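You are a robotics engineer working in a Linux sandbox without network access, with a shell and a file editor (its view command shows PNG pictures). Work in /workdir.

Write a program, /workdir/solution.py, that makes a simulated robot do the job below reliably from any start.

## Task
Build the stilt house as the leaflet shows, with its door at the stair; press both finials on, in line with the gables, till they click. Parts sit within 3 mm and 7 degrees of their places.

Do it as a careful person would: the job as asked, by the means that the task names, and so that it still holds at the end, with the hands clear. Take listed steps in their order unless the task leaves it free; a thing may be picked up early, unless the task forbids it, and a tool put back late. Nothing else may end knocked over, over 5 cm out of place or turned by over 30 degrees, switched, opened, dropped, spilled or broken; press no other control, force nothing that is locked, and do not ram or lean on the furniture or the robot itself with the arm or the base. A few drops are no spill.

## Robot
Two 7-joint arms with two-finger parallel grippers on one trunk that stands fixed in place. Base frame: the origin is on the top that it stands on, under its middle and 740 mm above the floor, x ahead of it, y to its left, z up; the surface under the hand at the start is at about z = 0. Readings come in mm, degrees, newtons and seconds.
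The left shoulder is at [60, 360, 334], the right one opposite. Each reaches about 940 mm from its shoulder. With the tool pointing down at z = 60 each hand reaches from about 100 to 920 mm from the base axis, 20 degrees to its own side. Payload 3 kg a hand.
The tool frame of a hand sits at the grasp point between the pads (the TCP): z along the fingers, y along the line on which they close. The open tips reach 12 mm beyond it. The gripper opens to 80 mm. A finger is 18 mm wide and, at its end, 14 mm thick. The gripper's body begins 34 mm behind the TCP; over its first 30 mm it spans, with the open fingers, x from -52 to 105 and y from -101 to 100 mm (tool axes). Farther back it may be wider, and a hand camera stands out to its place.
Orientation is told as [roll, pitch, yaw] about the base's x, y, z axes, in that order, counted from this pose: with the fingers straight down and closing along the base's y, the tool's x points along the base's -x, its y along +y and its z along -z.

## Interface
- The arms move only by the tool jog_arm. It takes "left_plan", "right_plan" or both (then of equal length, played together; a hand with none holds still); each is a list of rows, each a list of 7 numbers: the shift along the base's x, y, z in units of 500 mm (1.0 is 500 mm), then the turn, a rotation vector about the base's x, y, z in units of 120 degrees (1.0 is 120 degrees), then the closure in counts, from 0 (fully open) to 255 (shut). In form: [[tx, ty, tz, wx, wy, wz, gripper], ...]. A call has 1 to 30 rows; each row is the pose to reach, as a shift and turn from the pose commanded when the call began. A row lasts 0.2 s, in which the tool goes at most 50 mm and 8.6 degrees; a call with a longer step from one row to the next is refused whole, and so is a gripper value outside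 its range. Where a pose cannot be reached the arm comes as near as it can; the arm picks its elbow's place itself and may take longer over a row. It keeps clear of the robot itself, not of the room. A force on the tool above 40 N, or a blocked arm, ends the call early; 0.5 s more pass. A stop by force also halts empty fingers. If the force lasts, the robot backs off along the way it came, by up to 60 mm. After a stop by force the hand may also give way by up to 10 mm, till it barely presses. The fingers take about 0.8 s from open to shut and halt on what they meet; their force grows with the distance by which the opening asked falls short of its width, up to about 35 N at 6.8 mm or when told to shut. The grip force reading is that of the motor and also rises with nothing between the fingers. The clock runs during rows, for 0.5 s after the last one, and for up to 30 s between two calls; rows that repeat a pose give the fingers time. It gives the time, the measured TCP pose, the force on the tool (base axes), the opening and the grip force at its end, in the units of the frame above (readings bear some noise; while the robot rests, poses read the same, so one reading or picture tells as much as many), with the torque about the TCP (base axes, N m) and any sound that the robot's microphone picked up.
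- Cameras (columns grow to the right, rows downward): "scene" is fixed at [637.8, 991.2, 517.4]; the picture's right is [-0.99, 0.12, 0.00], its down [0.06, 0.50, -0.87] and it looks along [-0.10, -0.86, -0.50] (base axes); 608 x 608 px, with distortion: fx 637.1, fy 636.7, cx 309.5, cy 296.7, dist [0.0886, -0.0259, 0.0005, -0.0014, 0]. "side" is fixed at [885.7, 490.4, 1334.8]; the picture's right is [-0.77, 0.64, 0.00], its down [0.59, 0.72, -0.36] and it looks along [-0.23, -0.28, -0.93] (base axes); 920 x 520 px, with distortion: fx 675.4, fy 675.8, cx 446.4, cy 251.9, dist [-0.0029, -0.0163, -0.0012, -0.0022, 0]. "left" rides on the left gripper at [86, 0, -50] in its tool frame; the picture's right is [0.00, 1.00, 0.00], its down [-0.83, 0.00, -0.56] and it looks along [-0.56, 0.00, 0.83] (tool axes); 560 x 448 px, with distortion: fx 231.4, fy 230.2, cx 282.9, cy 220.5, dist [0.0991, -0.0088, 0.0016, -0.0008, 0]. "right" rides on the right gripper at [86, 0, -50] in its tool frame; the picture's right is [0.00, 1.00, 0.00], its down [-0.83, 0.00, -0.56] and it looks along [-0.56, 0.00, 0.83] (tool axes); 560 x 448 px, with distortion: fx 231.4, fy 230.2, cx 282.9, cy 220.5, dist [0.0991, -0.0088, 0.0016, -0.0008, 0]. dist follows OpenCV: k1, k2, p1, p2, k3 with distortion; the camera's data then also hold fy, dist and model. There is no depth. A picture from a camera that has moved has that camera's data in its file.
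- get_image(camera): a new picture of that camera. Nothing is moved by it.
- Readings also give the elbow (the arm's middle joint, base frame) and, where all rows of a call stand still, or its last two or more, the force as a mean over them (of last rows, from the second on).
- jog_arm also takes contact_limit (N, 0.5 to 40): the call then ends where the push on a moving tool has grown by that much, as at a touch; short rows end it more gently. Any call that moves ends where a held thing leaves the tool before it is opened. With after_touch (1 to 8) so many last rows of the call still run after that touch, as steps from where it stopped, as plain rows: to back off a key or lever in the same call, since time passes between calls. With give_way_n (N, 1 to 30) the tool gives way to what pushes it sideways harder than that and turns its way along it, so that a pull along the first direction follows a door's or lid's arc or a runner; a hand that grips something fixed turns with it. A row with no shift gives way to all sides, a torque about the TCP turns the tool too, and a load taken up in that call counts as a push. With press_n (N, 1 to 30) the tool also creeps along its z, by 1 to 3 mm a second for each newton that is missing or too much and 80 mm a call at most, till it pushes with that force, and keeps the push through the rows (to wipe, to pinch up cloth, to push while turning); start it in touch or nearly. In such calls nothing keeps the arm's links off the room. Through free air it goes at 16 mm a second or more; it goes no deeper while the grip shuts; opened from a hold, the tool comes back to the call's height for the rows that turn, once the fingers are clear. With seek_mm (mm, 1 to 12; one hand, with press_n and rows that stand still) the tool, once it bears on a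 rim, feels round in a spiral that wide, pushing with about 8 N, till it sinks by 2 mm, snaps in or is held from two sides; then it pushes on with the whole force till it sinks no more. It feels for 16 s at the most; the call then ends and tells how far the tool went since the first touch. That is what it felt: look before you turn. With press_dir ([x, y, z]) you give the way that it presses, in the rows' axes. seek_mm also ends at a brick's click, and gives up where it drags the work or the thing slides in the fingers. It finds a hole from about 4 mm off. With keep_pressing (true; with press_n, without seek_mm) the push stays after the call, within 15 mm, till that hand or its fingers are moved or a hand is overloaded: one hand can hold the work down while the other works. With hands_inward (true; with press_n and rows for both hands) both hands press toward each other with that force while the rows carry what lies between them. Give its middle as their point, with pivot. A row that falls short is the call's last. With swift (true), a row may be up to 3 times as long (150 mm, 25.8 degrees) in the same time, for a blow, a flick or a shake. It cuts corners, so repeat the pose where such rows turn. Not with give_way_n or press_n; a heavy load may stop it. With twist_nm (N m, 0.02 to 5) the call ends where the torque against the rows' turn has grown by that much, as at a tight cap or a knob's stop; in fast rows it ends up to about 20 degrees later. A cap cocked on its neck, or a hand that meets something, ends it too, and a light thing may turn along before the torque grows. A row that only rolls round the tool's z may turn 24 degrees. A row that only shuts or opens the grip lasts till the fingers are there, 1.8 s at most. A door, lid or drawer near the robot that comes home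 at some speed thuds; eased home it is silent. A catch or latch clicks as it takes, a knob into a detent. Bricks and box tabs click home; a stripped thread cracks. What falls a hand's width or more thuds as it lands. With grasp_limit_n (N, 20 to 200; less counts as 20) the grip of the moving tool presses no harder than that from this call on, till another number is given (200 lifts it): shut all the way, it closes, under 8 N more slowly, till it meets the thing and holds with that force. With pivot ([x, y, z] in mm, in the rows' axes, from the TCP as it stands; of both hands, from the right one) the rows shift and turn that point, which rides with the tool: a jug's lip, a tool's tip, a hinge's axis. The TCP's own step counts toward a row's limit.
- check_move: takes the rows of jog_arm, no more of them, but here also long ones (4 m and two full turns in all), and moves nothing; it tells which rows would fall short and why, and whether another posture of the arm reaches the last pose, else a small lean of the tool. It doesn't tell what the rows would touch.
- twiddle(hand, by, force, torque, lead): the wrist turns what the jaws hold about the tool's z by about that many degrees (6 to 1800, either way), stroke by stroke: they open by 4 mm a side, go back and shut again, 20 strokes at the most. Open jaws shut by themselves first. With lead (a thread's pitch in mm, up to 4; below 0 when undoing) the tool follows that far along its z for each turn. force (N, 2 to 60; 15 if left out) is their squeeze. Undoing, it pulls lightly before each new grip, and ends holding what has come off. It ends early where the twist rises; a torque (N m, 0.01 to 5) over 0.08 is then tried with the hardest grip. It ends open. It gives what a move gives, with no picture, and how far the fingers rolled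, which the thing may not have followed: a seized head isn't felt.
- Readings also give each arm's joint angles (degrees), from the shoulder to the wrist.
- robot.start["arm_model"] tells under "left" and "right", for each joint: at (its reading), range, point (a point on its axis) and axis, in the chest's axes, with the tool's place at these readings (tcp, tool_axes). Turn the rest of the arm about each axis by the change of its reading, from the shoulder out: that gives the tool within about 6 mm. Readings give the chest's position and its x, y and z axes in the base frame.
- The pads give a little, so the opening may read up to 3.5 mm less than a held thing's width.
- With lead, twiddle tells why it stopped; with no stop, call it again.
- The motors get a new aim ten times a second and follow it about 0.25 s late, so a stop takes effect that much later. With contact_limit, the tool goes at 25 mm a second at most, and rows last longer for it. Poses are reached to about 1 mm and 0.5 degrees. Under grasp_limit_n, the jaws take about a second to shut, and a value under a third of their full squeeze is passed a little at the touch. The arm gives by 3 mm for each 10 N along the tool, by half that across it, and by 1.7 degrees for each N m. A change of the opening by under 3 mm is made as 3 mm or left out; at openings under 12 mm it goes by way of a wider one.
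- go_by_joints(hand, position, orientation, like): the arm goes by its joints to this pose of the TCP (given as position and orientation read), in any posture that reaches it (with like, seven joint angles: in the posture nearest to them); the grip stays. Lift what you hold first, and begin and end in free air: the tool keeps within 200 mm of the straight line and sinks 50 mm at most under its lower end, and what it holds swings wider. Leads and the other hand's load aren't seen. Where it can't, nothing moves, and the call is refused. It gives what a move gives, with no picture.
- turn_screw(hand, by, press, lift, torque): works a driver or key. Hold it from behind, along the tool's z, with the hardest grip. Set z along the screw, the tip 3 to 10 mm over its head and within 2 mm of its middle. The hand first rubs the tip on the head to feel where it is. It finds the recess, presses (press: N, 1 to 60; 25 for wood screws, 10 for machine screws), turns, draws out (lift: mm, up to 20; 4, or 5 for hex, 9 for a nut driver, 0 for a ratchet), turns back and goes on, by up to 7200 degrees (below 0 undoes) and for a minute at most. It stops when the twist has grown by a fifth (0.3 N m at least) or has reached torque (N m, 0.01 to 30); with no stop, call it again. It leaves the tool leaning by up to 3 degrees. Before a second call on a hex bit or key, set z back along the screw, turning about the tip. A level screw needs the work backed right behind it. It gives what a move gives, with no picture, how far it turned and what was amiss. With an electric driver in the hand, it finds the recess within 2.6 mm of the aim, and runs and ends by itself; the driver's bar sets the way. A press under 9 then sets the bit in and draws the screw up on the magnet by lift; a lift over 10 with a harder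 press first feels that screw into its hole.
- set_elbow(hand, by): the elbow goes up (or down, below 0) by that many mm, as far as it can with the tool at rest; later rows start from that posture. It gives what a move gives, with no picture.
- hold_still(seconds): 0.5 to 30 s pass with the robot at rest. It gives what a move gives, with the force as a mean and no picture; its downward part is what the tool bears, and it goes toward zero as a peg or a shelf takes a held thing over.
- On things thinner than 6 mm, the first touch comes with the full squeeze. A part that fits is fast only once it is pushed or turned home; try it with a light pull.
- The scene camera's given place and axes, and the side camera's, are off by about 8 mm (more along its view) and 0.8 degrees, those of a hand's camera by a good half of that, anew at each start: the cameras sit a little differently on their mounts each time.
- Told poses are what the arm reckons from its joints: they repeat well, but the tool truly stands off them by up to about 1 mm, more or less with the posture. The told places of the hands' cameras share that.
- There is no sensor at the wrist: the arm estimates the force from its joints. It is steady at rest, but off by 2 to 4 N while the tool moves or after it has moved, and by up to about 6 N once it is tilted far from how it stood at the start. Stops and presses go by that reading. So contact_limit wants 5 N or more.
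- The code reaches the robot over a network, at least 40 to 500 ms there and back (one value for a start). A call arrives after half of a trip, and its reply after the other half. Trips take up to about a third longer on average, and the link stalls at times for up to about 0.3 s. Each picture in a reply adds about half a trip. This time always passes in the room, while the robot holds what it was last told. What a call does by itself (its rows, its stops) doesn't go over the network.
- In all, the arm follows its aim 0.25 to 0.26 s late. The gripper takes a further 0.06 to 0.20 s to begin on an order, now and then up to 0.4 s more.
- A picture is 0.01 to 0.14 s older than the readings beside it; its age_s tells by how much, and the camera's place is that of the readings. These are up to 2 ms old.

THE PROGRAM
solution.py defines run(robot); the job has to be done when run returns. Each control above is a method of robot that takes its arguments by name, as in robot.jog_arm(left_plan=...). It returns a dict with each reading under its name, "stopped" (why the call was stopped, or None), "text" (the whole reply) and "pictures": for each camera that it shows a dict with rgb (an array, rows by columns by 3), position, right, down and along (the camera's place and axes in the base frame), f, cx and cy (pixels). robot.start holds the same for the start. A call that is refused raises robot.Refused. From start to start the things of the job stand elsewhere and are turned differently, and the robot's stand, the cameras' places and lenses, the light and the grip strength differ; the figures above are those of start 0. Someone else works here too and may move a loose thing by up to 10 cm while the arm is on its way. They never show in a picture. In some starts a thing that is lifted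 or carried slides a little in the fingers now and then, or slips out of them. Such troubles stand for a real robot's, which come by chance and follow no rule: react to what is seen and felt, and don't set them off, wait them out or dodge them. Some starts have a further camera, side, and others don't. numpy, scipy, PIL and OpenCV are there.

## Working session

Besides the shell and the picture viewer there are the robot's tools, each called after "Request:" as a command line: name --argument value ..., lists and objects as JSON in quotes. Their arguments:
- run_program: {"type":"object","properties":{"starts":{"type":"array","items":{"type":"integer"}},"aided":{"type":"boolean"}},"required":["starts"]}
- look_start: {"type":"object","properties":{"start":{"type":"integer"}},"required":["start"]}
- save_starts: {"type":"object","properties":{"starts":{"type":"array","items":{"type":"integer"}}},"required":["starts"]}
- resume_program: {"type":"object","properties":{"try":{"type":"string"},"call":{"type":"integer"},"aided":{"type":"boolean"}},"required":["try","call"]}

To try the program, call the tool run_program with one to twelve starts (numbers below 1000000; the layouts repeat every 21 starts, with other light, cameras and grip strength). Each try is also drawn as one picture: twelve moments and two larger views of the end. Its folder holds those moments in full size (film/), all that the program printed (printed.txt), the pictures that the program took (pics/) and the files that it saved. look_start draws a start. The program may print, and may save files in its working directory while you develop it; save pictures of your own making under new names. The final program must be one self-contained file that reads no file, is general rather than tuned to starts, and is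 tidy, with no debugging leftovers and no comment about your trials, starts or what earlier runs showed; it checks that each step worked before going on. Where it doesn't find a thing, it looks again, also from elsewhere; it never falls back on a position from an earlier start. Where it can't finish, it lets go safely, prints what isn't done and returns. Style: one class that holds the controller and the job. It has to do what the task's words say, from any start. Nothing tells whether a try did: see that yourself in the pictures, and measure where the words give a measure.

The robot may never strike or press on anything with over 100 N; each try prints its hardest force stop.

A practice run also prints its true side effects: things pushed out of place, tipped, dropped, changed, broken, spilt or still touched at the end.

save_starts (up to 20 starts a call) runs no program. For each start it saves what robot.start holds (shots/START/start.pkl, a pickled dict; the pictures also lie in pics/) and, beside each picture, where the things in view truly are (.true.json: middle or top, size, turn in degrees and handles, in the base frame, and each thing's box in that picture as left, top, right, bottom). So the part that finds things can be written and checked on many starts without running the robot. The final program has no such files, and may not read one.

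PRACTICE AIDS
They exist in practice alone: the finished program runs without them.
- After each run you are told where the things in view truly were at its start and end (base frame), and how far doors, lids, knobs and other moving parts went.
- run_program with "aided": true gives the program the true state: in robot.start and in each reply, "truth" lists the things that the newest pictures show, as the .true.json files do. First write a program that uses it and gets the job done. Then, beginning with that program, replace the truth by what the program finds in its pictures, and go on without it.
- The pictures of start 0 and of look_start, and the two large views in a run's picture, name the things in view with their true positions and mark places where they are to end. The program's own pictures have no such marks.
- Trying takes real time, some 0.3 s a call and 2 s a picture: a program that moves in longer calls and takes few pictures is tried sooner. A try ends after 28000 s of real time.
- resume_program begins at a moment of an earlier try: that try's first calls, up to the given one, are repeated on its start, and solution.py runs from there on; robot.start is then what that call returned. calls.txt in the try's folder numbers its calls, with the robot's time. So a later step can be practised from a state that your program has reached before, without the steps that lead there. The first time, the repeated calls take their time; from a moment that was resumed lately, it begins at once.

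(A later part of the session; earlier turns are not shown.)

```bash
cd /workdir; cat src/p8_plan.py
```

```text
    # ------------------------------------------------------------------ choosing grips

    def bite(self, shape, tool, width):
        """How far a part reaches onto the pads from their rims, on the worse of its sides."""
        x, y, z = self.carry(inv(tool), shape.cloud.T).T
        depths = np.minimum(9 - abs(x), 12 - z)
        return min(depths[side * y > width / 2 - 1].max(initial=0) for side in (-1, 1))

    def grasps(self, shape):
        """The ways to hold a part: the tool's pose on it, the width and a cost for each.

        A small part may also be taken with the corners of the pads, by a hand that lies far over.
        """
        if shape.grasps is None:
            shape.grasps = []
            part = Record(kind="part", shape=shape, pose=np.eye(4))
            first, _, usual, _ = shape.pinches[0]
            for point, axis, width, backs, *surcharge in shape.pinches:
                pinch = self.pose(point)
                across = np.cross(axis, (1, 0, 0)) if axis[2] else (0, 0, -1)
                pinch[:3, :3] = np.transpose([np.cross(axis, across), axis, across])
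                holds = [(angle, (0, 0, -back))
                         for angle in range(0, 360, shape.grasp_step) for back in backs]
                if shape.radius < 27:
                    holds += [(angle + 90 * k, (6.5, 0, -9.5)) for angle in (40, 45, 50) for k in range(4)]
                for (angle, offset), flip in itertools.product(holds, (0, 180)):
                    tool = pinch @ self.pose(turn=(0, angle, 0)) @ self.spun(flip) @ self.pose(offset)
                    bite = self.bite(shape, tool, width)
                    if bite > 2.4 and all(self.box_gap(self.hand_boxes(width + slack), tool, [part], 3) > gap
                                          for slack, gap in ((6, 1.8), (1, 0.3))):
                        cost = (3 * offset[0] - offset[2] + 0.3 * norm(np.subtract(point, first))
                                + 2 * abs(width - usual) + 15 * max(0, 4.5 - bite) + sum(surcharge))
                        shape.grasps.append(Record(tool=tool, width=width, rough=False, cost=cost))
        return shape.grasps

    def rough_grasps(self, thing):
        """Grips across a small part as it lies, from any side. The pads will turn it as they shut."""
        places = list(dict.fromkeys(tuple(pinch[0]) for pinch in thing.shape.pinches))
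        places = self.carry(thing.pose, np.array(places[:3])) if thing.shape.radius < self.SMALL else []
        fingers, grasps = self.hand_boxes(10)[:2], []
        for place, yaw, lean, back in itertools.product(places, range(0, 360, 15), range(-60, 61, 15),
                                                        (3, 7, 10)):
            tool = (self.pose(place, (0, 0, yaw)) @ self.pose(turn=(0, lean, 0))
                    @ self.TOOL_DOWN @ self.pose((0, 0, -back)))
            tool = self.raised(tool, max(0, self.lowest(thing) + 1 - self.least(fingers, tool, 2)))
            x, y, z = self.carry(inv(tool), self.points(thing)).T
            between = y[(abs(x) < 12) & (z < 14)]
            if len(between):
                low, high = between.min(), between.max()
                grasps.append(Record(tool=inv(thing.pose) @ tool @ self.pose((0, (low + high) / 2, 0)),
                                     width=high - low, rough=True, cost=3 * (high - low) + back ** 2))
        return grasps

    def over(self, tool, height):
        """A tool on its way up from a grip; if it closes aslant or lies low, it first backs out."""
        low = tool[2, 3] < 22.5 and tool[2, 2] > -0.8
        back = min(height, 70 if low else 30 if abs(tool[2, 1]) > 0.1 else 0)
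        return self.raised(tool @ self.pose((0, 0, -back)), height - back)

    def room_at(self, thing, pose, grasp, slacks, held):
        """A cost for how tight and how blind it is to come down on a part at a pose, and the best opening.

        A part that is held already is taken as it sits, even if it touches the hand.
        """
        tool, things, least = pose @ grasp.tool, self.standing(thing), 0.5 if held else 2
        part, best = self.changed(thing, pose=pose), (np.inf, None)
        for slack in slacks:
            opening, gap = min(grasp.width + 2 * slack, self.FULL_OPENING), np.inf
            for height in (0, 12, 30, 60):
                passing, own = self.over(tool, height), [] if held and not height else [part]
                gap = min(gap, self.hand_gap(passing, opening, things, most=10))
                if gap < least or self.box_gap(self.hand_boxes(opening), passing, own, most=2) < 0.9 * least:
                    break
            else:
                best = min(best, (max(0, 9 - gap) ** 2 + 1.5 * (slacks[-1] - slack), opening))
            if gap < least:
                break
        cost, opening = best
        if opening:
            camera = self.carry(self.raised(tool, 12), self.CAMERA_PLACE)
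            points = self.carry(self.raised(pose, 12), thing.shape.skin[:40, :3])
            cost += 300 * max(0, np.mean(self.free_share(camera, points, things) < 1) - 0.15)
        return cost, opening

    def has_headroom(self, thing, pose):
        """Whether a part at a pose is free to go straight up; holes and slots may hold it."""
        points = self.carry(pose, thing.shape.cloud.T[::4])
        middle = self.carry(pose, thing.shape.middle)
        points[:, :2] += 2.5 * self.unit(middle[:2] - points[:, :2])
        return all(self.free_share(middle + (0, 0, 1e4), points + (0, 0, 3 if self.is_loose(other) else 15),
                                   [other]).min() > 1 for other in self.standing(thing))

    def is_loose(self, thing):
        return not thing.seat and thing.kind not in ("board", *self.FIXTURES)

    def has_porch(self, stance, things):
        """Whether an arm can leave a stance by some porch, and come back to it."""
        gap = functools.partial(self.gap_to_things, things=things)
        ways = (self.leg(stance, corners, gap) for corners in self.porches(stance))
        return any(way and self.keeps_to(way[-1], way[::-1]) for way in ways)

    def access(self, arm, thing, pose, grasp, opening):
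        """An arm's stances at a part with this pose and clear above it, or None if it has none."""
        tool, things = pose @ grasp.tool, self.standing(thing)
        stance = self.stance(arm, tool, opening=opening, load=thing, grasp=inv(grasp.tool))
        if not stance:
            return None
        for rise in range(30, 200, 10):
            top = self.over(tool, rise)
            if min(self.hand_gap(top, opening, things + [self.changed(thing, pose=pose)]),
                   self.load_gap(thing.shape, top @ stance.grasp, things)) >= self.TRAVEL_GAP:
                break
        way, least = self.follow(stance, self.line(tool, top)), self.TRAVEL_GAP - 2 * bool(arm.load)
        if (way and min(self.link_gap(each, things) for each in [stance] + way) >= least
                and self.has_porch(way[-1], things)):
            return Record(low=stance, top=way[-1], rise=rise)
        return None

    def awkwardness(self, arm, tools, most_lean):
        """Costs for poses that grow with lean and turn, across the robot's middle, and with each vain try."""
        leans = self.lean(tools, (0, 0, -1))
        costs = (leans ** 1.5 / 8 + 0.02 * abs(self.twist(self.TOOL_DOWN, tools))
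                 + 0.15 * np.maximum(0, -tools[..., 1, 3] * np.sign(arm.points[0, 1])))
        for vain in arm.vain:
            near = norm(tools[..., :2, 3] - vain[:2, 3], axis=-1) < 60
            costs += 30 * near * (norm((tools - vain)[..., :3, :3], axis=(-2, -1)) < 0.5)
        return np.where((leans < most_lean) & (self.least(self.hand_boxes(10), tools, 2) > -1), costs, np.inf)

    def holder(self, thing):
        return next((arm for arm in self.arms.values() if arm.load is thing), None)

    @staticmethod
    def once(known, key, method, *arguments):
        """What a method gives; it is worked out only the first time, and kept in known."""
        if key not in known:
            known[key] = method(*arguments)
        return known[key]

    def options(self, thing, goals, arms, grasps, known, picking=False, dearest=np.inf):
        """Arms, grips and goals that leave room to set a part down, and if picking, to pick it up.

        They come by rising cost. Room is checked, and adds to the cost, only as they come up.
        """
        tools, queue = np.array([grasp.tool for grasp in grasps]), []
        for side, arm in enumerate(arms):
            costs = self.awkwardness(arm, np.array(goals)[:, None] @ tools, 95)
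            costs += [grasp.cost for grasp in grasps]
            costs += self.awkwardness(arm, thing.pose @ tools, 65) if picking else 0
            queue += [(costs[index, k], side, index, k, None) for index, k in np.argwhere(costs < dearest)]
        heapq.heapify(queue)
        while queue and queue[0][0] < dearest:
            cost, side, index, k, ends = heapq.heappop(queue)
            arm, grasp = arms[side], grasps[k]
            if ends:
                yield Record(arm=arm, grasp=grasp, index=index, cost=cost, ends=ends)
                continue
            ends = []
            for pose, slacks in [(thing.pose, (2.5, 4, 7, 10))] * picking + [(goals[index], (3, 5, 8))]:
                if cost < dearest:
                    key = slacks, grasp.width, (pose @ grasp.tool + 0.013).round(1).tobytes()
                    tightness, opening = self.once(known, key, self.room_at, thing, pose, grasp, slacks,
                                                   bool(arm.load))
                    cost += tightness
                    ends.append((key, pose, opening))
            if cost < dearest:
                heapq.heappush(queue, (cost, side, index, k, ends))

    def in_reach(self, thing, option, known):
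        """Whether the arm gets to both ends of an option; its stances there are then added to it."""
        found = []
        for key, pose, opening in option.ends:
            found.append(self.once(known, (key, option.arm.name), self.access, option.arm, thing,
                                   pose, option.grasp, opening))
            if not found[-1]:
                return False
        option.pick, option.place = found[0], found[-1]
        return True

    def present_grasp(self, arm):
        return Record(tool=inv(arm.grasp), width=arm.width, cost=0)

    def plan_move(self, thing, goals, grasps=None, dearest=np.inf, known=None):
        """The cheapest way for one hand to bring a part to one of the goals, or None."""
        holder, known = self.holder(thing), {} if known is None else known
        if holder:
            options = self.options(thing, goals, [holder], [self.present_grasp(holder)], known)
        elif self.has_headroom(thing, thing.pose) and self.has_headroom(thing, goals[0]):
            options = self.options(thing, goals, list(self.arms.values()),
                                   grasps or self.grasps(thing.shape), known, True, dearest)
        else:
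            return None
        return next((option for option in options if self.in_reach(thing, option, known)), None)

    # ------------------------------------------------------------------ laying a part aside

    def from_edge(self, spots):
        """How far spots lie within the part of the table that the things first stood on."""
        return np.minimum(spots - self.table[0], self.table[1] - spots).min(axis=-1)

    def free_spots(self, thing):
        """A few spots on the table with room for a part: the handiest on the left, then on the right."""
        spots = np.mgrid[330:720:30, -300:600:30].reshape(2, -1).T.astype(float)
        spots = spots[self.from_edge(spots) > norm(thing.shape.half[:2]) + 20]
        others = np.vstack([self.points(each, 5)[:, :2] for each in self.standing(thing)])
        room = cdist(spots, others).min(axis=1) - norm(thing.shape.half[:2])
        from_house = norm(spots - self.board.pose[:2, 3], axis=1) - thing.shape.radius
        costs = (0.2 * abs(spots[:, 0] - 540) + 0.05 * abs(spots[:, 1] - 350)
                 - np.minimum(room, 80) - 0.7 * np.minimum(from_house, 290))
        best = []
        for count, usable in ((3, room > 10), (5, (room > 10) & (spots[:, 1] < 0))):
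            for spot in spots[usable][np.argsort(costs[usable])]:
                if len(best) < count and all(norm(spot - other) > 70 for other in best):
                    best.append(spot)
        return best

    def lying_poses(self, thing, spot, rest):
        """A part on the table at a spot, with the same side up as in a rest and turned every way."""
        parts = [self.changed(thing, pose=self.spun(yaw) @ rest) for yaw in range(0, 360, 30)]
        return [self.moved(part.pose, (*(spot - self.middle(part)[:2]), -self.lowest(part)))
                for part in parts]

    @contextlib.contextmanager
    def supposing(self, things, pose):
        """Takes parts to lie at another pose for a while."""
        poses, loads = [thing.pose for thing in things], [arm.load for arm in self.arms.values()]
        for thing in things:
            thing.pose = pose
            if holder := self.holder(thing):
                holder.load = None
        yield
        for thing, start in zip(things, poses):
            thing.pose = start
        for arm, load in zip(self.arms.values(), loads):
            arm.load = load

    def plan_aside(self, thing, rest, suits=lambda: True, height=0, grasps=None):
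        """A move that lays a part in a rest at a free spot where it suits; or None."""
        known = {}
        for spot in self.free_spots(thing):
            poses = [self.raised(pose, height) for pose in self.lying_poses(thing, spot, rest)]
            while poses and (plan := self.plan_move(thing, poses, grasps, known=known)):
                plan.pose = poses.pop(plan.index)
                with self.supposing([thing], plan.pose):
                    if suits():
                        return plan
        return None

    # ------------------------------------------------------------------ drawing a fallen part out

    def hookings(self, thing):
        """Arms and tool poses with room to set a corner of shut fingers into a window; the handiest first."""
        things, found = self.standing(thing), []
        turns = np.array([self.spun(yaw) @ self.pose(turn=(roll, lean, 0)) @ self.TOOL_DOWN
                          for yaw in range(0, 360, 15) for lean in (-56, -38, -20, 20, 38, 56)
                          for roll in (-28, -13, 13, 28)])
        corners = np.einsum("nij,nj->ni", turns[:, :3, :3], -np.sign(turns[:, 2, :3]) * (9, 14, 12))
        for x in thing.shape.hooks:
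            tools = turns.copy()
            tools[:, :3, 3] = self.carry(thing.pose, np.array([x, 0, 28])) + (0, 0, 2.5) - corners
            found += [(cost + 0.5 * abs(x), arm, tool) for arm in self.arms.values()
                      for cost, tool in zip(self.awkwardness(arm, tools, 65), tools) if cost < np.inf]
        return [(arm, tool) for _, arm, tool in sorted(found, key=lambda each: each[0])
                if abs(tool[:3, 2] @ thing.pose[:3, 1]) > 0.45
                and all(self.hand_gap(self.over(tool, height), 0, things, 6) > 3
                        for height in (0, 12, 30, 60))]

    def overlap(self, thing, pose, others):
        """How many points of a part at a pose lie within other things; a touch at its sides is none."""
        points = self.carry(pose, thing.shape.cloud.T[::2])
        points[:, :2] += 2.5 * self.unit(self.carry(pose, thing.shape.middle)[:2] - points[:, :2])
        return sum(self.within(each, points).sum() for each in others)

    def ledges(self, things):
        """The low, flat things that a fallen part may lie on."""
        return [each for each in things if each.kind in ("board", *self.RACKS)]

    def levels(self, points, things):
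        """The heights of the tops of things, or else of the table, over the places of some points."""
        shares = self.free_share(points.mean(axis=0) + (0, 0, 1e4), points * (1, 1, 0), things)
        return np.maximum(0, 1e4 * (1 - shares))

    def laid_flat(self, thing):
        """The pose of a part on the table right below it, on the side that it has most nearly down."""
        axes = np.vstack([thing.pose[:3, :3].T, -thing.pose[:3, :3].T])
        turn = Rotation.align_vectors((0, 0, 1), axes[axes[:, 2].argmax()])[0].as_rotvec(degrees=True)
        return self.lying_poses(thing, self.middle(thing)[:2], self.pose(turn=turn) @ thing.pose)[0]

    def free_slides(self, thing, below):
        """Shifts by which a part may slide: on and off what is below it, but not onto another ledge."""
        things, place = self.without(self.standing(thing), below), self.middle(thing)[:2]
        checks = [(self.raised(thing.pose, 4), things),
                  (self.raised(self.laid_flat(thing), 4), self.ledges(things))]
        allowed = [self.overlap(thing, *check) for check in checks]
        margin = min(30, self.from_edge(place) - 1)
        for heading in range(0, 360, 15):
            for length in range(5, 211, 5):
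                shift = length * self.spun(heading)[:3, 0]
                overlaps = [self.overlap(thing, self.moved(pose, shift), others) for pose, others in checks]
                if np.greater(overlaps, allowed).any() or self.from_edge(place + shift[:2]) < margin:
                    break
                if length % 30 == 0:
                    yield shift

    def slides(self, thing):
        """Shifts that bring a part to where it can be gripped, or else more into the open; the best first."""
        things, flat, found = self.standing(thing), self.laid_flat(thing), []
        sunk = self.raised(thing.pose, -3)
        below = [each for each in self.ledges(things) if self.overlap(thing, sunk, [each]) > 3]
        tall = np.vstack([self.points(each, 5) for each in things])
        tall = tall[tall[:, 2] > 40, :2]
        for shift in self.free_slides(thing, below):
            part = self.changed(thing, pose=self.moved(flat, shift))
            level = self.levels(self.points(part, 4), below).max()
            tipping = level - self.levels(self.middle(part)[None], below)[0]
            part.pose = self.raised(part.pose, level)
            with self.supposing([thing], part.pose):
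                plan = self.plan_move(thing, [part.pose])
            room, new_room = cdist([self.middle(each)[:2] for each in (thing, part)], tall).min(axis=1)
            if plan or new_room > room + 8:
                cost = plan.cost + 3 * level + 6 * tipping if plan else 1000 - 2 * new_room
                found.append((cost + 0.4 * norm(shift), self.middle(part) - self.middle(thing)))
        return [shift for _, shift in sorted(found, key=lambda each: each[0])]

    def plan_drag(self, thing):
        """A way to draw a fallen wall or gable by a window to a better place; or None."""
        hookings, things, known = self.hookings(thing), self.standing(thing), {}
        for shift in self.slides(thing) if hookings else []:
            for k, (arm, tool) in enumerate(hookings):
                poses = self.line(tool, self.moved(tool, shift * (1, 1, 0)), 10) + [self.moved(tool, shift)]
                if all(self.hand_gap(pose, 0, things, 6) > 3 for pose in poses[::-1]):
                    grasp = Record(tool=inv(thing.pose) @ tool, width=0)
                    start = self.once(known, k, self.access, arm, thing, thing.pose, grasp, 0)
                    end = start and self.access(arm, thing, self.moved(thing.pose, shift), grasp, 0)
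                    if end and self.keeps_to(start.low, [end.low]):
                        return Record(arm=arm, grasp=grasp, pick=start, place=end, cost=0)
        return None

    # ------------------------------------------------------------------ from hand to hand

    def hands_fit(self, first, second, least=5):
        """Whether two hands can hold a part in these grips, and each come and go along its fingers."""
        boxes = [self.hand_boxes(min(grasp.width + self.PASSING_SLACK, self.FULL_OPENING))
                 for grasp in (first, second)]
        edges = [(each[:, :1] + self.CUBE_EDGES * (each[:, 1:] - each[:, :1])).reshape(-1, 3)
                 for each in boxes]
        for backs in ((0, 0), (25, 0), (0, 25), (60, 0), (0, 60)):
            tools = [grasp.tool @ self.pose((0, 0, -back)) for grasp, back in zip((first, second), backs)]
            for k in (0, 1):
                points = self.carry(inv(tools[k]) @ tools[1 - k], edges[1 - k])
                if self.box_distances(np.float32(boxes[k]), np.float32(points.T)).min() < least:
                    return False
        return True

    def meeting_poses(self, thing, options):
        """Poses of a part in the air, with each of two hands on its own side of it; the handiest first."""
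        sides = [np.sign(option.arm.points[0, 1]) for option in options]
        across = sum(side * option.grasp.tool[:3, 2] for side, option in zip(sides, options))
        level = self.pose(turn=Rotation.align_vectors((0, -1, 0), across)[0].as_rotvec(degrees=True))
        poses = [self.pose(place, (0, 0, yaw)) @ self.pose(turn=(0, roll, 0))
                 for place in ((560, -100, 250), (560, 100, 280), (600, 0, 330))
                 for yaw in (0, -25, 25) for roll in range(0, 360, 30)]
        poses = np.array(poses) @ level @ self.pose(-thing.shape.middle)
        costs = sum(self.awkwardness(option.arm, poses @ option.grasp.tool, 110) for option in options)
        costs += self.random.uniform(0, 30, len(poses))
        return [poses[k] for k in np.argsort(costs)[:40] if costs[k] < np.inf]

    def meeting(self, thing, options, pose):
        """For each of two arms its stance with the part at a pose, and backed away from it; or None."""
        things, stances = self.standing(thing), []
        for option in options:
            tool = pose @ option.grasp.tool
            near = self.stance(option.arm, tool, load=thing, grasp=inv(option.grasp.tool),
                               opening=min(option.grasp.width + self.PASSING_SLACK, self.FULL_OPENING))
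            away = self.line(tool, tool @ self.pose((0, 0, -80 - thing.shape.radius)))
            way = near and self.follow(self.changed(near, load=None), away)
            if not way or min(self.gap_to_things(each, things) for each in [near] + way) < 20:
                return None
            stances.append(Record(near=near, away=way[-1]))
        for one, other in (stances, stances[::-1]):
            if (self.gap_between(one.near, other.away) < self.TRAVEL_GAP
                    or not self.has_porch(one.near, things) or not self.has_porch(one.away, things)):
                return None
        return stances

    def distinct(self, options, count):
        """The first so many options with another arm or another grip each."""
        best = {}
        for option in itertools.takewhile(lambda _: len(best) < count, options):
            best.setdefault((option.arm.name, id(option.grasp)), option)
        return list(best.values())

    def plan_pass(self, thing, goals):
        """A way to bring a part to one of the goals by passing it from hand to hand, or None."""
        holder, grasps, known = self.holder(thing), self.grasps(thing.shape), {}
        arms = list(self.arms.values())
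        if holder:
            firsts = [Record(arm=holder, grasp=self.present_grasp(holder), cost=0)]
        else:
            free = self.has_headroom(thing, thing.pose)
            firsts = self.distinct(self.options(thing, [thing.pose], arms, grasps, known), 200 * free)
        seconds = self.distinct(self.options(thing, goals, self.without(arms, [holder]), grasps, known),
                                400 * bool(firsts))
        pairs = [(first, second) for first in firsts for second in seconds if first.arm is not second.arm]
        pairs.sort(key=lambda pair: pair[0].cost + pair[1].cost
                   + 80 * pair[0].grasp.tool[:3, 2] @ pair[1].grasp.tool[:3, 2])
        usable = ((first, second) for first, second in pairs[:6000]
                  if self.hands_fit(first.grasp, second.grasp) and self.in_reach(thing, second, known)
                  and (holder or self.in_reach(thing, first, known)))
        for pair in itertools.islice(usable, 25):
            for pose in self.meeting_poses(thing, pair):
                if stances := self.meeting(thing, pair, pose):
                    return Record(first=pair[0], second=pair[1], giving=stances[0], taking=stances[1])
        return None

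    # ------------------------------------------------------------------ the watching hand

    def watch_worth(self, watcher, worker, thing):
        """How much a watching camera adds to what the working hand's own camera sees of a part."""
        view = self.imagined_view(watcher, worker)
        weights = self.visible_edges(view, thing, [thing] + self.standing())[3]
        rays = self.unit(np.array([self.camera(view)[:3, 3], self.carry(worker.tool, self.CAMERA_PLACE)])
                         - self.middle(thing))
        return weights.sum() * norm(np.cross(*rays)) / norm(self.camera(view)[:3, 3] - self.middle(thing))

    def post_watcher(self, thing, access, height, *others):
        """Takes the other hand to where it sees a part that is held that high over a low stance.

        It keeps clear of the working arm's stances in that access, and of some others.
        """
        worker = self.changed(access.low, tool=self.raised(access.low.tool, height))
        thing = self.changed(thing, pose=worker.tool @ worker.grasp)
        stances = [access.low, access.top, *others]
        watcher, posts = self.other(worker), []
        side = np.sign(watcher.points[0, 1])
        tools = [self.view_pose(self.middle(thing), distance, -side * heading, dip)
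                 for heading in range(-10, 191, 20) for distance in (250, 300, 370, 450)
                 for dip in (12, 28, 42)]
        for stance in [watcher] + [self.stance(watcher, tool) for tool in tools]:
            if (stance and abs(stance.joints[4]) < 110
                    and min(self.gap_between(stance, each) for each in stances) > 30
                    and self.hand_gap(stance.tool, stance.opening, self.standing()) > 20
                    and self.link_gap(stance, self.standing()) > 20):
                tried = any(norm((stance.tool - vain)[:, 3]) < 130 for vain in watcher.vain[-2:])
                favour = 0.2 if tried else 1.5 if stance is watcher else 1
                posts.append((favour * self.watch_worth(stance, worker, thing), stance))
        for _, stance in sorted(posts, key=lambda post: -post[0])[:8]:
            if self.try_travel(watcher, stance):
                return
        self.park(watcher, *stances)
```

```bash
cd /workdir; grep -n -i "stair" src/*.py | cut -c1-150; sed -n '/def stair_shape/,/^$/p' src/p2_shapes.py; grep -n "def first_rests" -A22 src/*.py | cut -d- -f3- ; cat dev/fake3.py; cat dev/fake2.py
```

```text
src/p2_shapes.py:82:                "jar": self.jar_shape(), "stair": self.stair_shape(), "roof": self.roof_shape(),
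src/p2_shapes.py:193:    def stair_shape(self):
src/p90_stock.py:109:        for kind in ("roof", "floor", "jar", "finial", "finial", "stair"):
src/p92_job.py:11:                  ("jar", "board", (47, -62, 13), 0, 5), ("stair", "board", (0, -53.5, 13), 0, 5),
    def stair_shape(self):
        heights = 15 + 10.5 * np.arange(5)
        solids = [self.prism(self.rectangle(0, 10.8 * (k - 2), 32, 10.8), 0, height)
                  for k, height in enumerate(heights)]
        return self.make_shape(solids, lambda _, normal: "grey" if normal[1] > -0.5 else "any",
                               colour="grey", pinches=[((0, y, z), (1, 0, 0), 32, (0, 6))
                                                       for y, z in ((8, 36), (0, 28), (16, 46))]
                               + [((0, 0, 10), (0, 1, 0), 54, (10, 16)),
                                  ((0, 21.6, 28.5), (0, 0, 1), 57, (0, 10))])

src/p90_stock.py:35:    def first_rests(self, kind):
        """How a part is laid out for the job."""
        heights = {"stilt": 6, "gable": 16, "window wall": 16, "door wall": 16, "finial": 8}
        return self.pose([(0, 0, heights.get(kind, 0))], (0, 90 * (kind == "finial"), 0))

    def fallen_rests(self, shape, count=2000):
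        """Many ways in which a part may lie: on any side or aslant, on the table or on things."""
        hull = ConvexHull(shape.corners)
        slants = self.random.normal(size=(count, 3)) * self.random.choice((1e-3, 0.15, 0.6), (count, 1))
        downs = self.unit(hull.equations[self.some_faces(hull, count), :3] + slants)
        poses = self.pose(turn=self.unit(np.cross(downs, (0, 0, -1))) * np.degrees(np.arccos(-downs[:, 2:])))
        poses[:, 2, 3] = (self.random.choice((0, 0, 0, 0, 8, 17, 17, 17, 45, 74), count)
                          - (poses[:, 2, :3] @ shape.corners.T).min(axis=1))
        return poses

    def discover(self, kind, views):
        """Finds a thing as it is laid out; if the views do not show it, it is sought in more."""
        for more in (None, "left", "right"):
            views = views + (self.look_over(more) if more else [])
            thing, merit = self.find(kind, views, self.first_rests(kind))
            if merit > (0.1 if kind == "board" else 0.25):
                self.things.append(thing)
                return thing
"""fake3.py seeds: the kinematic stand-in on made-up layouts"""
from fake import *
import os
from scipy.spatial.distance import cdist
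np.set_printoptions(precision=0,suppress=True,linewidth=200)
def pool():
    if not os.path.exists('/tmp/pool.pkl'):
        D={}
        for s in range(21):
            b=layout(s)
            for t in b.things: D.setdefault(t.kind,[]).append(b.middle(t)[:2])
        pickle.dump(D,open('/tmp/pool.pkl','wb'))
    return pickle.load(open('/tmp/pool.pkl','rb'))
def made(seed):
    rng=np.random.default_rng(seed); b=layout(seed%21); D=pool(); edge={10:693,19:648}.get(seed%21,745)
    pts=lambda t:b.carry(t.pose,t.shape.cloud.T[::3])[:,:2]
    while True:
        done=[t for t in b.things if 'rack' in t.kind]
        for kind in('leaflet','board','roof','floor','stair','jar','finial'):
            for t in b.of_kind(kind):
                for _ in range(300):
                    p=D[kind][rng.integers(len(D[kind]))]+rng.normal(size=2)*(10 if kind=='leaflet' else 20 if kind=='board' else 35)
                    t.pose=b.pose((*p,0),(0,0,rng.uniform(-13,15))) if kind=='leaflet' else b.spun(rng.uniform(0,360))@t.pose
                    if kind!='leaflet': t.pose=b.moved(t.pose,(*(p-b.middle(t)[:2]),0))
                    P=pts(t)
                    if P[:,0].max()<edge-10 and (kind=='leaflet' or (norm(P-(35,360),axis=1).min()>190 and P[:,1].max()<650)) and all(cdist(P,pts(o)).min()>(11 if 'rack' in o.kind else 18) and not b.covered(o.shape.planes,b.carry(inv(o.pose),b.on_plane(P,2.))).any() for o in done): done.append(t); break
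        if len(done)==len([t for t in b.things if t.kind not in('stilt','gable','window wall','door wall')]): break
    P=np.vstack([b.carry(t.pose,t.shape.corners)[:,:2] for t in b.things]); b.table=P.min(0),P.max(0)
    return b
if __name__=='__main__':
    for s in map(int,sys.argv[1:]):
        b=made(s); log=[]; faked(b,log); t0=time.time(); r='ok'
        import io,contextlib; out=io.StringIO()
        try:
            with contextlib.redirect_stdout(out): b.build(); b.clear_hands()
        except Exception as e: r='FAIL '+(str(e) if isinstance(e,RuntimeError) else traceback.format_exc())
        print(s,r,f'{time.time()-t0:.0f}s',' '.join(l[:4]+'.A' for l in log if 'ASIDE' in l),*[l[:30] for l in log if l[0] in'!P'],out.getvalue().replace('Trying again: ','').replace('\n',' ')[:150],flush=True)
"""fake2.py seeds|cp..: kinematic recovery from a fallen state"""
from fake import *
import rp, io, contextlib
from scipy.optimize import minimize
np.set_printoptions(precision=0,suppress=True)
ORDER={'stilt':(0,1,2,3),'window wall':(5,),'door wall':(6,),'gable':(7,8),'floor':(4,),'jar':(9,),'stair':(10,),'roof':(11,),'finial':(12,13)}
def fallen(seed,kinds):
    rng=np.random.default_rng(seed); b=layout(seed%21); b.seats=b.make_seats(); b.make_seats=lambda:b.seats
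    kind=kinds[rng.integers(len(kinds))]; n=rng.choice(ORDER[kind])
    for seat in b.seats[:n]:
        t=b.candidates(seat)[0]; t.pose=b.home(seat); t.seat=seat; seat.clicked=True
    th=b.candidates(b.seats[n])[0]; a,z=b.middle(th),b.home(b.seats[n])[:3,3]; others=b.standing(th); pts=th.shape.cloud.T[::6]; pts=np.vstack([pts,th.shape.corners])-th.shape.middle
    xs=np.mgrid[250:760:2,-400:760:2].reshape(2,-1).T.astype(float); near=norm(xs-(a+z)[:2]/2,axis=1)<norm(a-z)/2+250; H=np.zeros(len(xs))
    H[near]=np.maximum(0,1e4*(1-b.free_share(np.array([*(a+z)[:2]/2,1e4]),b.on_plane(xs[near],0),others))); H=H.reshape(255,-1)
    while True:
        spot=(a+(z-a)*rng.uniform(0,1))[:2]+rng.normal(size=2)*55
        if b.from_edge(spot)<20 or spot[0]<330: continue
        R0=(b.spun(rng.uniform(0,360))@b.fallen_rests(th.shape,1)[0])[:3,:3] if kind not in('window wall','door wall','gable','stilt') else (b.spun(rng.uniform(0,360))@b.pose(turn=(90,0,0)))[:3,:3]
        def f(v):
            P=pts@(Rotation.from_rotvec([v[0],v[1],0]).as_matrix()@R0).T; ij=np.clip(((P[:,:2]+spot-(250,-400))/2).round().astype(int),0,np.array(H.shape)-1)
            return (H[ij[:,0],ij[:,1]]-P[:,2]).max()
        r=minimize(f,[0,0],method='Nelder-Mead',options=dict(initial_simplex=[[0,0],[.15,0],[0,.15]]))
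        T=np.eye(4); T[:3,:3]=Rotation.from_rotvec([*r.x,0]).as_matrix()@R0; T[:3,3]=(*spot,r.fun)-T[:3,:3]@th.shape.middle
        if r.fun<(32 if th.shape.half.min()<7 else 75) and (norm(r.x)<0.6 or th.shape.half.min()>7): break
    th.pose,th.astray=T,True
    for arm in b.arms.values():
        st=b.stance(arm,b.pose((480,440*np.sign(arm.points[0,1]),320))@b.TOOL_DOWN); arm.tool,arm.joints=st.tool,st.joints
    return b
def recover(b,name):
    log=[]; faked(b,log); t0=time.time(); b.width=0
    stray=[t for t in b.things if t.astray and not t.seat]; head=' '.join(f'{t.kind[:6]} {b.middle(t)} up{np.round(t.pose[2,:3],1).tolist()}' for t in stray)
    def drag(t,plan):
        b.approach(plan); shift=(plan.place.low.tool-plan.pick.low.tool)[:3,3]; log.append(f'DRAG {shift}')
        goal=b.moved(b.laid_flat(t),shift*(1,1,0)); t.pose=b.raised(goal,b.levels(b.carry(goal,t.shape.cloud.T[::4]),[x for x in b.things if x.kind in('board',*b.RACKS)]).max())
        plan.arm.tool,plan.arm.joints=plan.place.top.tool,plan.place.top.joints; b.lose(t,'drawn')
    b.drag=drag; cn=b.clear_neighbour
    b.clear_neighbour=lambda *a:cn(*a) and (log.append('NEIGH') or True)
    try:
        with contextlib.redirect_stdout(io.StringIO()):
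            while any(not t.seat for t in stray) and b.open_seats(): b.work_on(b.open_seats()[0])
        r='ok'
    except Exception as e: r='FAIL '+(str(e) if isinstance(e,RuntimeError) else traceback.format_exc())
    print(name,head,r,f'{time.time()-t0:.0f}s','; '.join(l.split(' v')[0] for l in log if l!='SEEK')[:170],flush=True)
if __name__=='__main__':
    kinds=__import__('os').environ.get('KINDS','stilt,window wall,door wall,gable,gable').split(',')
    for a in sys.argv[1:]:
        if a.isdigit(): b=fallen(int(a),kinds)
        else: b=rp.from_cp(f'/workdir/runs/{a}.pkl'); b.things+=b.missing; b.missing=[]
        recover(b,a)
```

```bash
cd /workdir; sed -n 1,154p src/p91_handle.py; sed -n 217,332p src/p91_handle.py
```

```text
    # ------------------------------------------------------------------ picking and placing

    def house(self):
        return [self.board] + [thing for thing in self.things if thing.seat]

    @staticmethod
    def home(seat):
        """The pose of a part that sits in a seat."""
        return seat.base.pose @ seat.pose

    def lose(self, thing, reason):
        """Puts a thing down as missing, and ends the present attempt."""
        self.miss(thing)
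        raise RuntimeError(f"the {thing.kind} {reason}")

    def confirm(self, thing, views):
        """Measures a lying part anew."""
        turn = thing.kind != "jar" or abs(thing.pose[2, 2]) < 0.9
        merit = self.search_about(thing, views, thing.pose, self.spread((2, 2, 0), (0, 0, 3 * turn)),
                                  self.on_level(2, 4 * turn))
        if merit < (0.2 if thing.astray else 0.3):
            self.lose(thing, "is not where it was")

    def lift(self, arm, rise):
        """Takes a tool up from a grip, slowly at first."""
        start, slow, out, top = (self.over(arm.tool, height) for height in (0, 15, 30, rise))
        self.jog(arm, self.line(start, slow, 5) + self.line(slow, out, 20) + self.line(out, top, 20))

    def close_on(self, arm, thing, grasp, poses):
        """Leads open fingers through poses onto a part and shuts them. Tells whether they hold it."""
        opening = arm.opening
        self.jog(arm, poses, contact_limit=9)
        if norm((arm.tool - poses[-1])[:, 3]) < 2.5:
            self.set_opening(arm, 0)
            if max(0 if grasp.rough else grasp.width - 4.5, 1.5) < arm.opening < grasp.width + 3:
                arm.load, arm.askew = thing, grasp.rough
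                arm.grasp = arm.first_grasp = inv(arm.tool) @ thing.pose
                arm.width = grasp.width if grasp.rough else min(grasp.width, arm.opening + 1.5)
                return True
            self.set_opening(arm, opening)
        return False

    def grip(self, thing, plan):
        """Comes down on a part and takes hold of it."""
        top, out, near, tool = (self.over(thing.pose @ plan.grasp.tool, height)
                                for height in (plan.pick.rise, 29, 3, 0))
        self.glide(plan.arm, top)
        way = self.line(top, out, 10) + self.line(out, near, 10) + self.line(near, tool, 1)
        if not self.close_on(plan.arm, thing, plan.grasp, way):
            plan.arm.vain.append(tool)
            self.lift(plan.arm, plan.pick.rise)
            self.lose(thing, "is not felt where it was seen")

    def approach(self, plan):
        self.set_opening(plan.arm, plan.pick.low.opening)
        self.travel(plan.arm, plan.pick.top)

    def pick(self, thing, plan):
        """Goes to a part, looks whether it is still there, grips it and lifts it."""
        self.approach(plan)
        self.confirm(thing, [self.look(plan.arm)])
        self.grip(thing, plan)
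        self.lift(plan.arm, plan.pick.rise)

    def two_views(self, arm):
        """A view of each hand; where they disagree, that of this hand counts."""
        views = [self.look(arm), self.look(self.other(arm))]
        views[0].play, views[1].play = 0.15, 1.0
        return views

    def measure_house(self, views):
        self.fit(views, [(self.house(), self.spread((1.5, 1.5, 0.4), (0.02, 0.02, 0.5)))], (5, 3, 2))

    def both_views(self, arm):
        """A view of each hand, and the house measured anew as the working hand sees it."""
        views = self.two_views(arm)
        self.measure_house(views)
        if self.merit(self.board, views) < 0.2:
            self.lose(self.board, "is not where it was")
        return views

    def search_load(self, arm, views, slack):
        """Seeks a held part in the plane of the pads, more widely if it has slid. Tells its merit.

        The farther a pose lies from the former one, the better it has to show.
        """
        load, former, found = arm.load, arm.load.pose, []
        for shift, turn, count in ((4, 5, 1200), (12, 5, 5000), (16, 20, 6000), (4, 5, 1200)):
            start, slide = load.pose, self.spread((shift, 0.3, shift), (0.5, turn, 0.5), arm.tool)
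            merit = self.search_about(load, views, arm.tool, slide, slack, count)
            found.append((merit - 0.004 * self.travelled(load, former), merit, load.pose))
            if merit > 0.6 and self.travelled(load, start) < 2:
                break
        _, merit, load.pose = max(found, key=lambda each: each[0])
        return merit

    def measure_load(self, arm, views, base=None):
        """Measures how a part sits in the fingers, and where the part that is to bear it is.

        Tells whether the part is made out, and how far it has slid.
        """
        load, start = arm.load, arm.load.pose
        slack = self.spread((1.5, 0.5, 1.5), (0.7, 2, 0.7), arm.tool)
        merit = self.search_load(arm, views, slack)
        plain = merit > self.LEAST_MERIT + 0.1 * (self.travelled(load, start) > 10)
        if not plain:
            load.pose = start
        groups = [([load], slack)]
        if base:
            groups.append(([base], self.spread((0.4, 0.4, 0.3), (0.1, 0.1, 0.3))))
        if base and base is not self.board:
            groups.append((self.without(self.house(), [base]), self.spread(0.2, 0.05)))
        self.fit(views, groups, (3, 2, 1.5, 1.5))
        arm.grasp = inv(arm.tool) @ load.pose
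        return plain, self.travelled(load, start)

    def lower(self, arm, goal, entry):
        """Lowers a held part into its place. Tells how far above it the part has stopped."""
        tool = goal @ inv(arm.grasp)
        high = self.raised(tool, entry + 2)
        if self.glide(arm, high, 5, contact_limit=12):
            self.jog(arm, [high] + self.line(high, self.raised(tool, -0.8), 1.5), contact_limit=8)
        return arm.tool[2, 3] - tool[2, 3]

    def rub_in(self, arm, height, radius):
        """Leads a part that bears on a rim round a spiral, so lightly that what is below stays.

        The part stands that high above its place; tells how high it stands afterwards.
        """
        level, shares = arm.tool[2, 3] - height, np.linspace(0, 1, 19)
        places = radius * (0.4 + 0.6 * shares) * np.exp(4.5j * np.pi * shares)
        spiral = [self.moved(arm.tool, (place.real, place.imag, 0)) for place in places]
        self.jog(arm, spiral + [arm.tool], press_n=2, press_dir=[0, 0, -1])
        self.glide(arm, self.raised(arm.tool, level - 0.8 - arm.tool[2, 3]), 1.5, contact_limit=8)
        return arm.tool[2, 3] - level

    def release(self, arm, access):
        arm.load = None
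        self.set_opening(arm, access.low.opening)
        self.lift(arm, access.rise)

    def put_down(self, plan):
        """Sets a held part down on the table. One that hangs askew has to be looked for afterwards."""
        arm, thing, access = plan.arm, plan.arm.load, plan.place
        self.travel(arm, access.top)
        if not arm.askew and self.measure_load(arm, [self.look(arm)])[1] > 3:
            access = self.way_in(thing, self.raised(plan.pose, 3))
        self.lower(arm, self.raised(plan.pose, -2), 8)
        self.release(arm, access)
        thing.pose, thing.astray = plan.pose, False
        if arm.askew:
            self.lose(thing, "had to be laid down askew")

            access = self.way_in(arm.load, self.home(seat) @ twin)
            if slide < 4:
                break
        return access

    def goes_in(self, arm, seat, aim):
        """Lowers a held part toward a seat and rubs it in if need be. Tells whether it is in."""
        height = self.lower(arm, aim, seat.entry)
        for radius in () if seat.kind == "finial" else (2, 3.2):
            if 1.3 < height < seat.entry + 3:
                height = self.rub_in(arm, height, radius)
        return height < 0.35 * seat.entry

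    def insert(self, arm, seat, twin):
        """Sets a held part into its seat. If it stays out, it is lifted and tried a little aside."""
        thing = arm.load
        self.bring_over(arm, seat, twin)
        top = arm.tool[2, 3]
        try:
            for nudge in self.NUDGES:
                access = self.hover(arm, seat, twin)
                goal = self.home(seat) @ twin
                along_pads = self.unit(np.cross(access.low.tool[:3, 1], (0, 0, 1)))
                if self.goes_in(arm, seat, self.moved(goal, nudge * along_pads)):
                    self.release(arm, access)
                    thing.pose = goal
                    return
            arm.vain.append(arm.tool)
            raise RuntimeError(f"the {thing.kind} does not go in")
        except RuntimeError:
            self.lift(arm, max(30, top - arm.tool[2, 3]))
            raise

    def way_in(self, thing, goal):
        """The stances for setting a held part down at a pose."""
        plan = self.plan_move(thing, [goal])
        if not plan:
            raise RuntimeError(f"the {thing.kind} has slid too far in the fingers")
        return plan.place

    def check_seat(self, arm, thing):
        """Measures a part that was let go, and notes whether it sits in a seat."""
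        anchor, pose = self.board.pose, thing.pose
        views = self.both_views(arm)
        thing.pose = self.board.pose @ inv(anchor) @ pose
        if thing.kind == "finial":
            self.measure_roof(views, thing)
        turn = 0 if thing.kind == "jar" else 3
        self.fit(views, [([thing], self.spread(1.5, (2, 2, turn)))], (4, 3, 2, 1.5, 1.5))
        self.settle(thing)
        if self.merit(thing, views) < self.LEAST_MERIT or not thing.seat:
            self.lose(thing, "is not seen in its seat")

    def measure_roof(self, views, finial):
        """Measures how far the roof, with its finials, has slid along its ridge."""
        roof, = self.of_kind("roof")
        group = [roof] + [each for each in self.of_kind("finial") if each.seat or each is finial]
        self.fit(views, [(group, self.spread((3, 0.2, 0.2), 0.1, roof.pose))], (6, 4, 3, 2, 1.5))

    def roof_slip(self):
        """The shift by which the roof stands off its seat along its ridge."""
        roof, = self.of_kind("roof")
        home = self.home(roof.seat)
        return home[:3, 0] * (home[:3, 0] @ (roof.pose - home)[:3, 3])

    def sits(self, thing, seat):
        """Whether a part sits in a seat. A loose finial may be turned anyhow, and the roof may slide."""
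        seen = inv(self.home(seat)) @ thing.pose @ self.nearest_twin(thing, seat)
        loose, turn = seat.kind == "finial" and not seat.clicked, abs(self.twist(np.eye(4), seen))
        off = (seen[:3, 3] - (0, 0, 2 * loose)) * (0.4 if seat.kind == "roof" else 1, 1, 1)
        return (norm(off) < 2.5 + loose and self.lean(seen) < 6 + 4 * loose
                and (turn < 6 or loose or seat.kind == "jar"))

    def settle(self, thing):
        """Notes the seat that a part sits in. One that bears others takes on the seat's sides."""
        seats = (seat for seat in self.seats if seat.kind == thing.kind and self.sits(thing, seat))
        thing.seat = next(seats, None)
        if thing.seat and any(seat.base is thing for seat in self.seats):
            thing.pose = thing.pose @ self.nearest_twin(thing, thing.seat)

    def nearest_twin(self, thing, seat):
        """The turn that leaves a part looking the same and brings it most in line with a seat."""
        return min(thing.shape.twins, key=lambda twin: abs(self.twist(self.home(seat), thing.pose @ twin)))

    def press_on(self, finial, seat):
        """Takes a finial on its peg by its cross, turns it and presses it home.

        The hand also keeps the roof from sliding along its ridge, and draws it back if it has.
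        """
        cross = self.pose((0, 0, 26.5), (0, 0, 90)) @ self.TOOL_DOWN
        grasps = [Record(tool=twin @ cross, width=4, rough=False, cost=0) for twin in finial.shape.twins]
        twin = self.nearest_twin(finial, seat)
        plan = self.plan_move(finial, [self.home(seat) @ twin], grasps)
        if not plan:
            raise RuntimeError("no hand can turn the finial")
        arm = plan.arm
        self.approach(plan)
        turning = self.following(plan.pick.low, self.line(plan.pick.low.tool, plan.place.low.tool))
        self.post_watcher(finial, plan.pick, 0, *turning, plan.place.top)
        self.check_seat(arm, finial)
        self.grip(finial, plan)
        slip = self.roof_slip()
        tool = self.moved(arm.tool, -slip, (0, 0, self.twist(finial.pose, self.home(seat) @ twin)))
        self.glide(arm, tool, 1)
        for thing in [seat.base] + [each for each in self.of_kind("finial") if each.seat]:
            thing.pose = self.moved(thing.pose, -slip)
        self.clicked = seat.clicked
        for force in (8, 12, 16, 20, 25, 30, 30):
            if not self.clicked:
                self.jog(arm, [self.raised(tool, arm.tool[2, 3] - tool[2, 3])] * 8, press_n=force)
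        seat.clicked = self.clicked
        self.release(arm, plan.place)
        finial.pose = self.home(seat) @ twin
        self.check_seat(arm, finial)
        if not seat.clicked:
            raise RuntimeError("the finial does not click")
```

```bash
cd /workdir; python - <<'E'
import glob,json,cv2,numpy as np,re
fs=sorted(glob.glob('runs/039_start178/pics/*_left.png'),key=lambda f:int(re.search(r'/(\d+)_',f).group(1)))
fs=[f for f in fs if 790<=int(re.search(r'/(\d+)_',f).group(1))<=925]
print(len(fs))
fs=fs[:48]
ims=[]
for f in fs:
    im=cv2.resize(cv2.imread(f),(200,160),interpolation=cv2.INTER_AREA); cv2.putText(im,re.search(r'/(\d+)_',f).group(1),(2,14),0,.5,(0,255,255),1); ims.append(im)
while len(ims)%8: ims.append(ims[0]*0)
cv2.imwrite('v/a.png',np.vstack([np.hstack(ims[i:i+8]) for i in range(0,len(ims),8)]))
E
```

```text
0Traceback (most recent call last):
  File "<stdin>", line 10, in <module>
    return _nx.concatenate(arrs, 0, dtype=dtype, casting=casting)
           ~~~~~~~~~~~~~~~^^^^^^^^^^^^^^^^^^^^^^^^^^^^^^^^^^^^^^^
ValueError: need at least one array to concatenate
```

View /workdir/v/a.png

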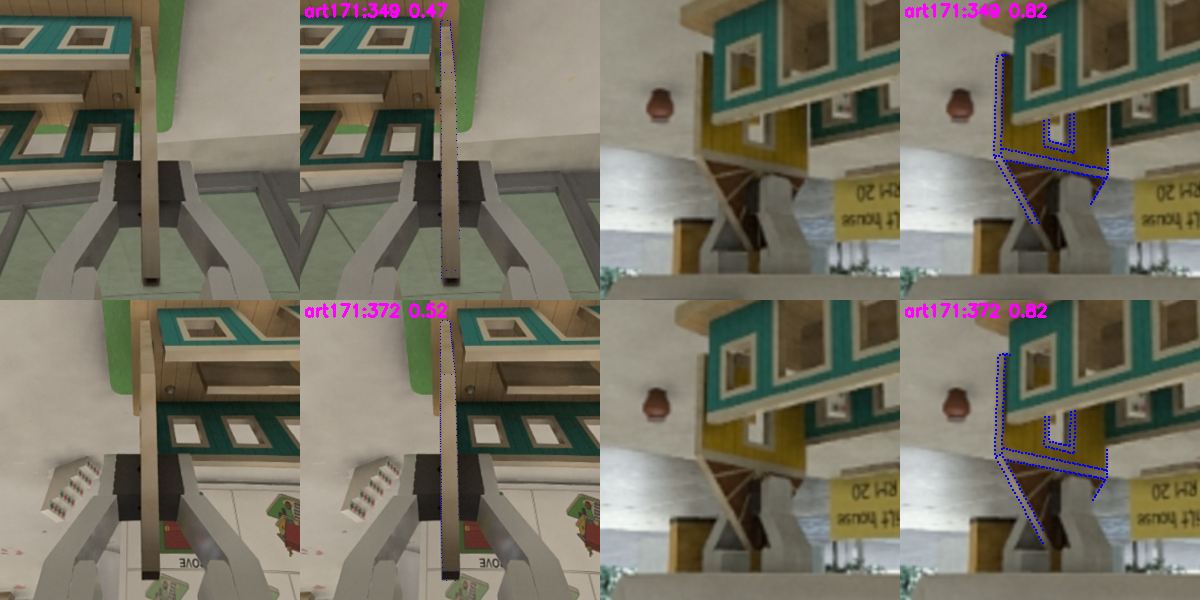

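```bash
cd /workdir; ls runs/039_start178/pics | grep png | sed 's/_.*//' | sort -n | tr '\n' ' ' | tail -c 700; echo; awk '$4=="get_image" && $1>740' runs/039_start178/calls.txt | awk '{printf "%s:%d ", $1,$2}' | head -c 1200
```

```text
19 421 425 430 440 442 448 449 456 457 459 460 466 467 472 481 490 500 505 507 510 515 517 524 531 543 552 554 557 560 563 565 569 571 576 585 595 605 606 611 621 628 629 631 632 637 638 646 653 654 657 658 663 664 670 678 679 681 682 687 688 693 702 703 705 706 711 712 717 724 725 727 728 734 735 739 746 747 749 750 757 758 763 775 776 778 779 784 785 791 797 809 819 822 825 828 830 833 838 848 850 852 855 857 861 869 871 873 877 879 882 888 896 898 900 904 906 910 917 924 926 928 931 933 938 945 952 954 956 960 962 967 973 980 982 985 989 991 996 1004 1012 1014 1016 1019 1021 1026 1032 1040 1042 1044 1048 1050 1055 1061 1068 1070 1072 1076 1078 1081 1088 1096 1098 1100 1103 1105 1110 1116 
747:1532 757:1552 760:1557 763:1562 766:1570 768:1573 771:1579 776:1587 785:1608 787:1611 789:1614 792:1623 794:1626 798:1637 806:1650 808:1653 810:1657 814:1666 816:1669 819:1678 825:1691 832:1704 834:1708 836:1711 840:1721 842:1725 846:1735 853:1753 860:1765 862:1769 864:1772 867:1780 869:1784 873:1793 880:1811 887:1824 889:1828 891:1831 895:1840 897:1843 902:1854 908:1865 915:1878 917:1881 919:1885 923:1895 925:1898 930:1908 938:1925 946:1938 948:1942 950:1945 953:1953 955:1956 960:1967 966:1979 973:1991 975:1994 977:1997 981:2007 983:2010 988:2023 994:2034 1001:2046 1003:2050 1005:2053 1009:2063 1011:2066 1014:2072 1021:2087 1028:2100 1030:2103 1032:2106 1035:2115 1037:2118 1042:2128 1048:2140 
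```

```bash
cd /workdir; python - <<'E'
import glob,json,cv2,numpy as np,re
n=lambda f:int(re.search(r'/(\d+)_[a-z]+\.png',f).group(1))
fs=sorted(glob.glob('runs/039_start178/pics/*.png'),key=n)
fs=[f for f in fs if 791<=n(f)<=945 and 'scene' not in f]
print(len(fs))
fs=fs[:40]
ims=[]
for f in fs:
    im=cv2.resize(cv2.imread(f),(200,160),interpolation=cv2.INTER_AREA); cv2.putText(im,f.split('/')[-1][:5],(2,14),0,.5,(0,255,255),1); ims.append(im)
while len(ims)%7: ims.append(ims[0]*0)
cv2.imwrite('v/a.png',np.vstack([np.hstack(ims[i:i+7]) for i in range(0,len(ims),7)]))
E
```

```text
37
```

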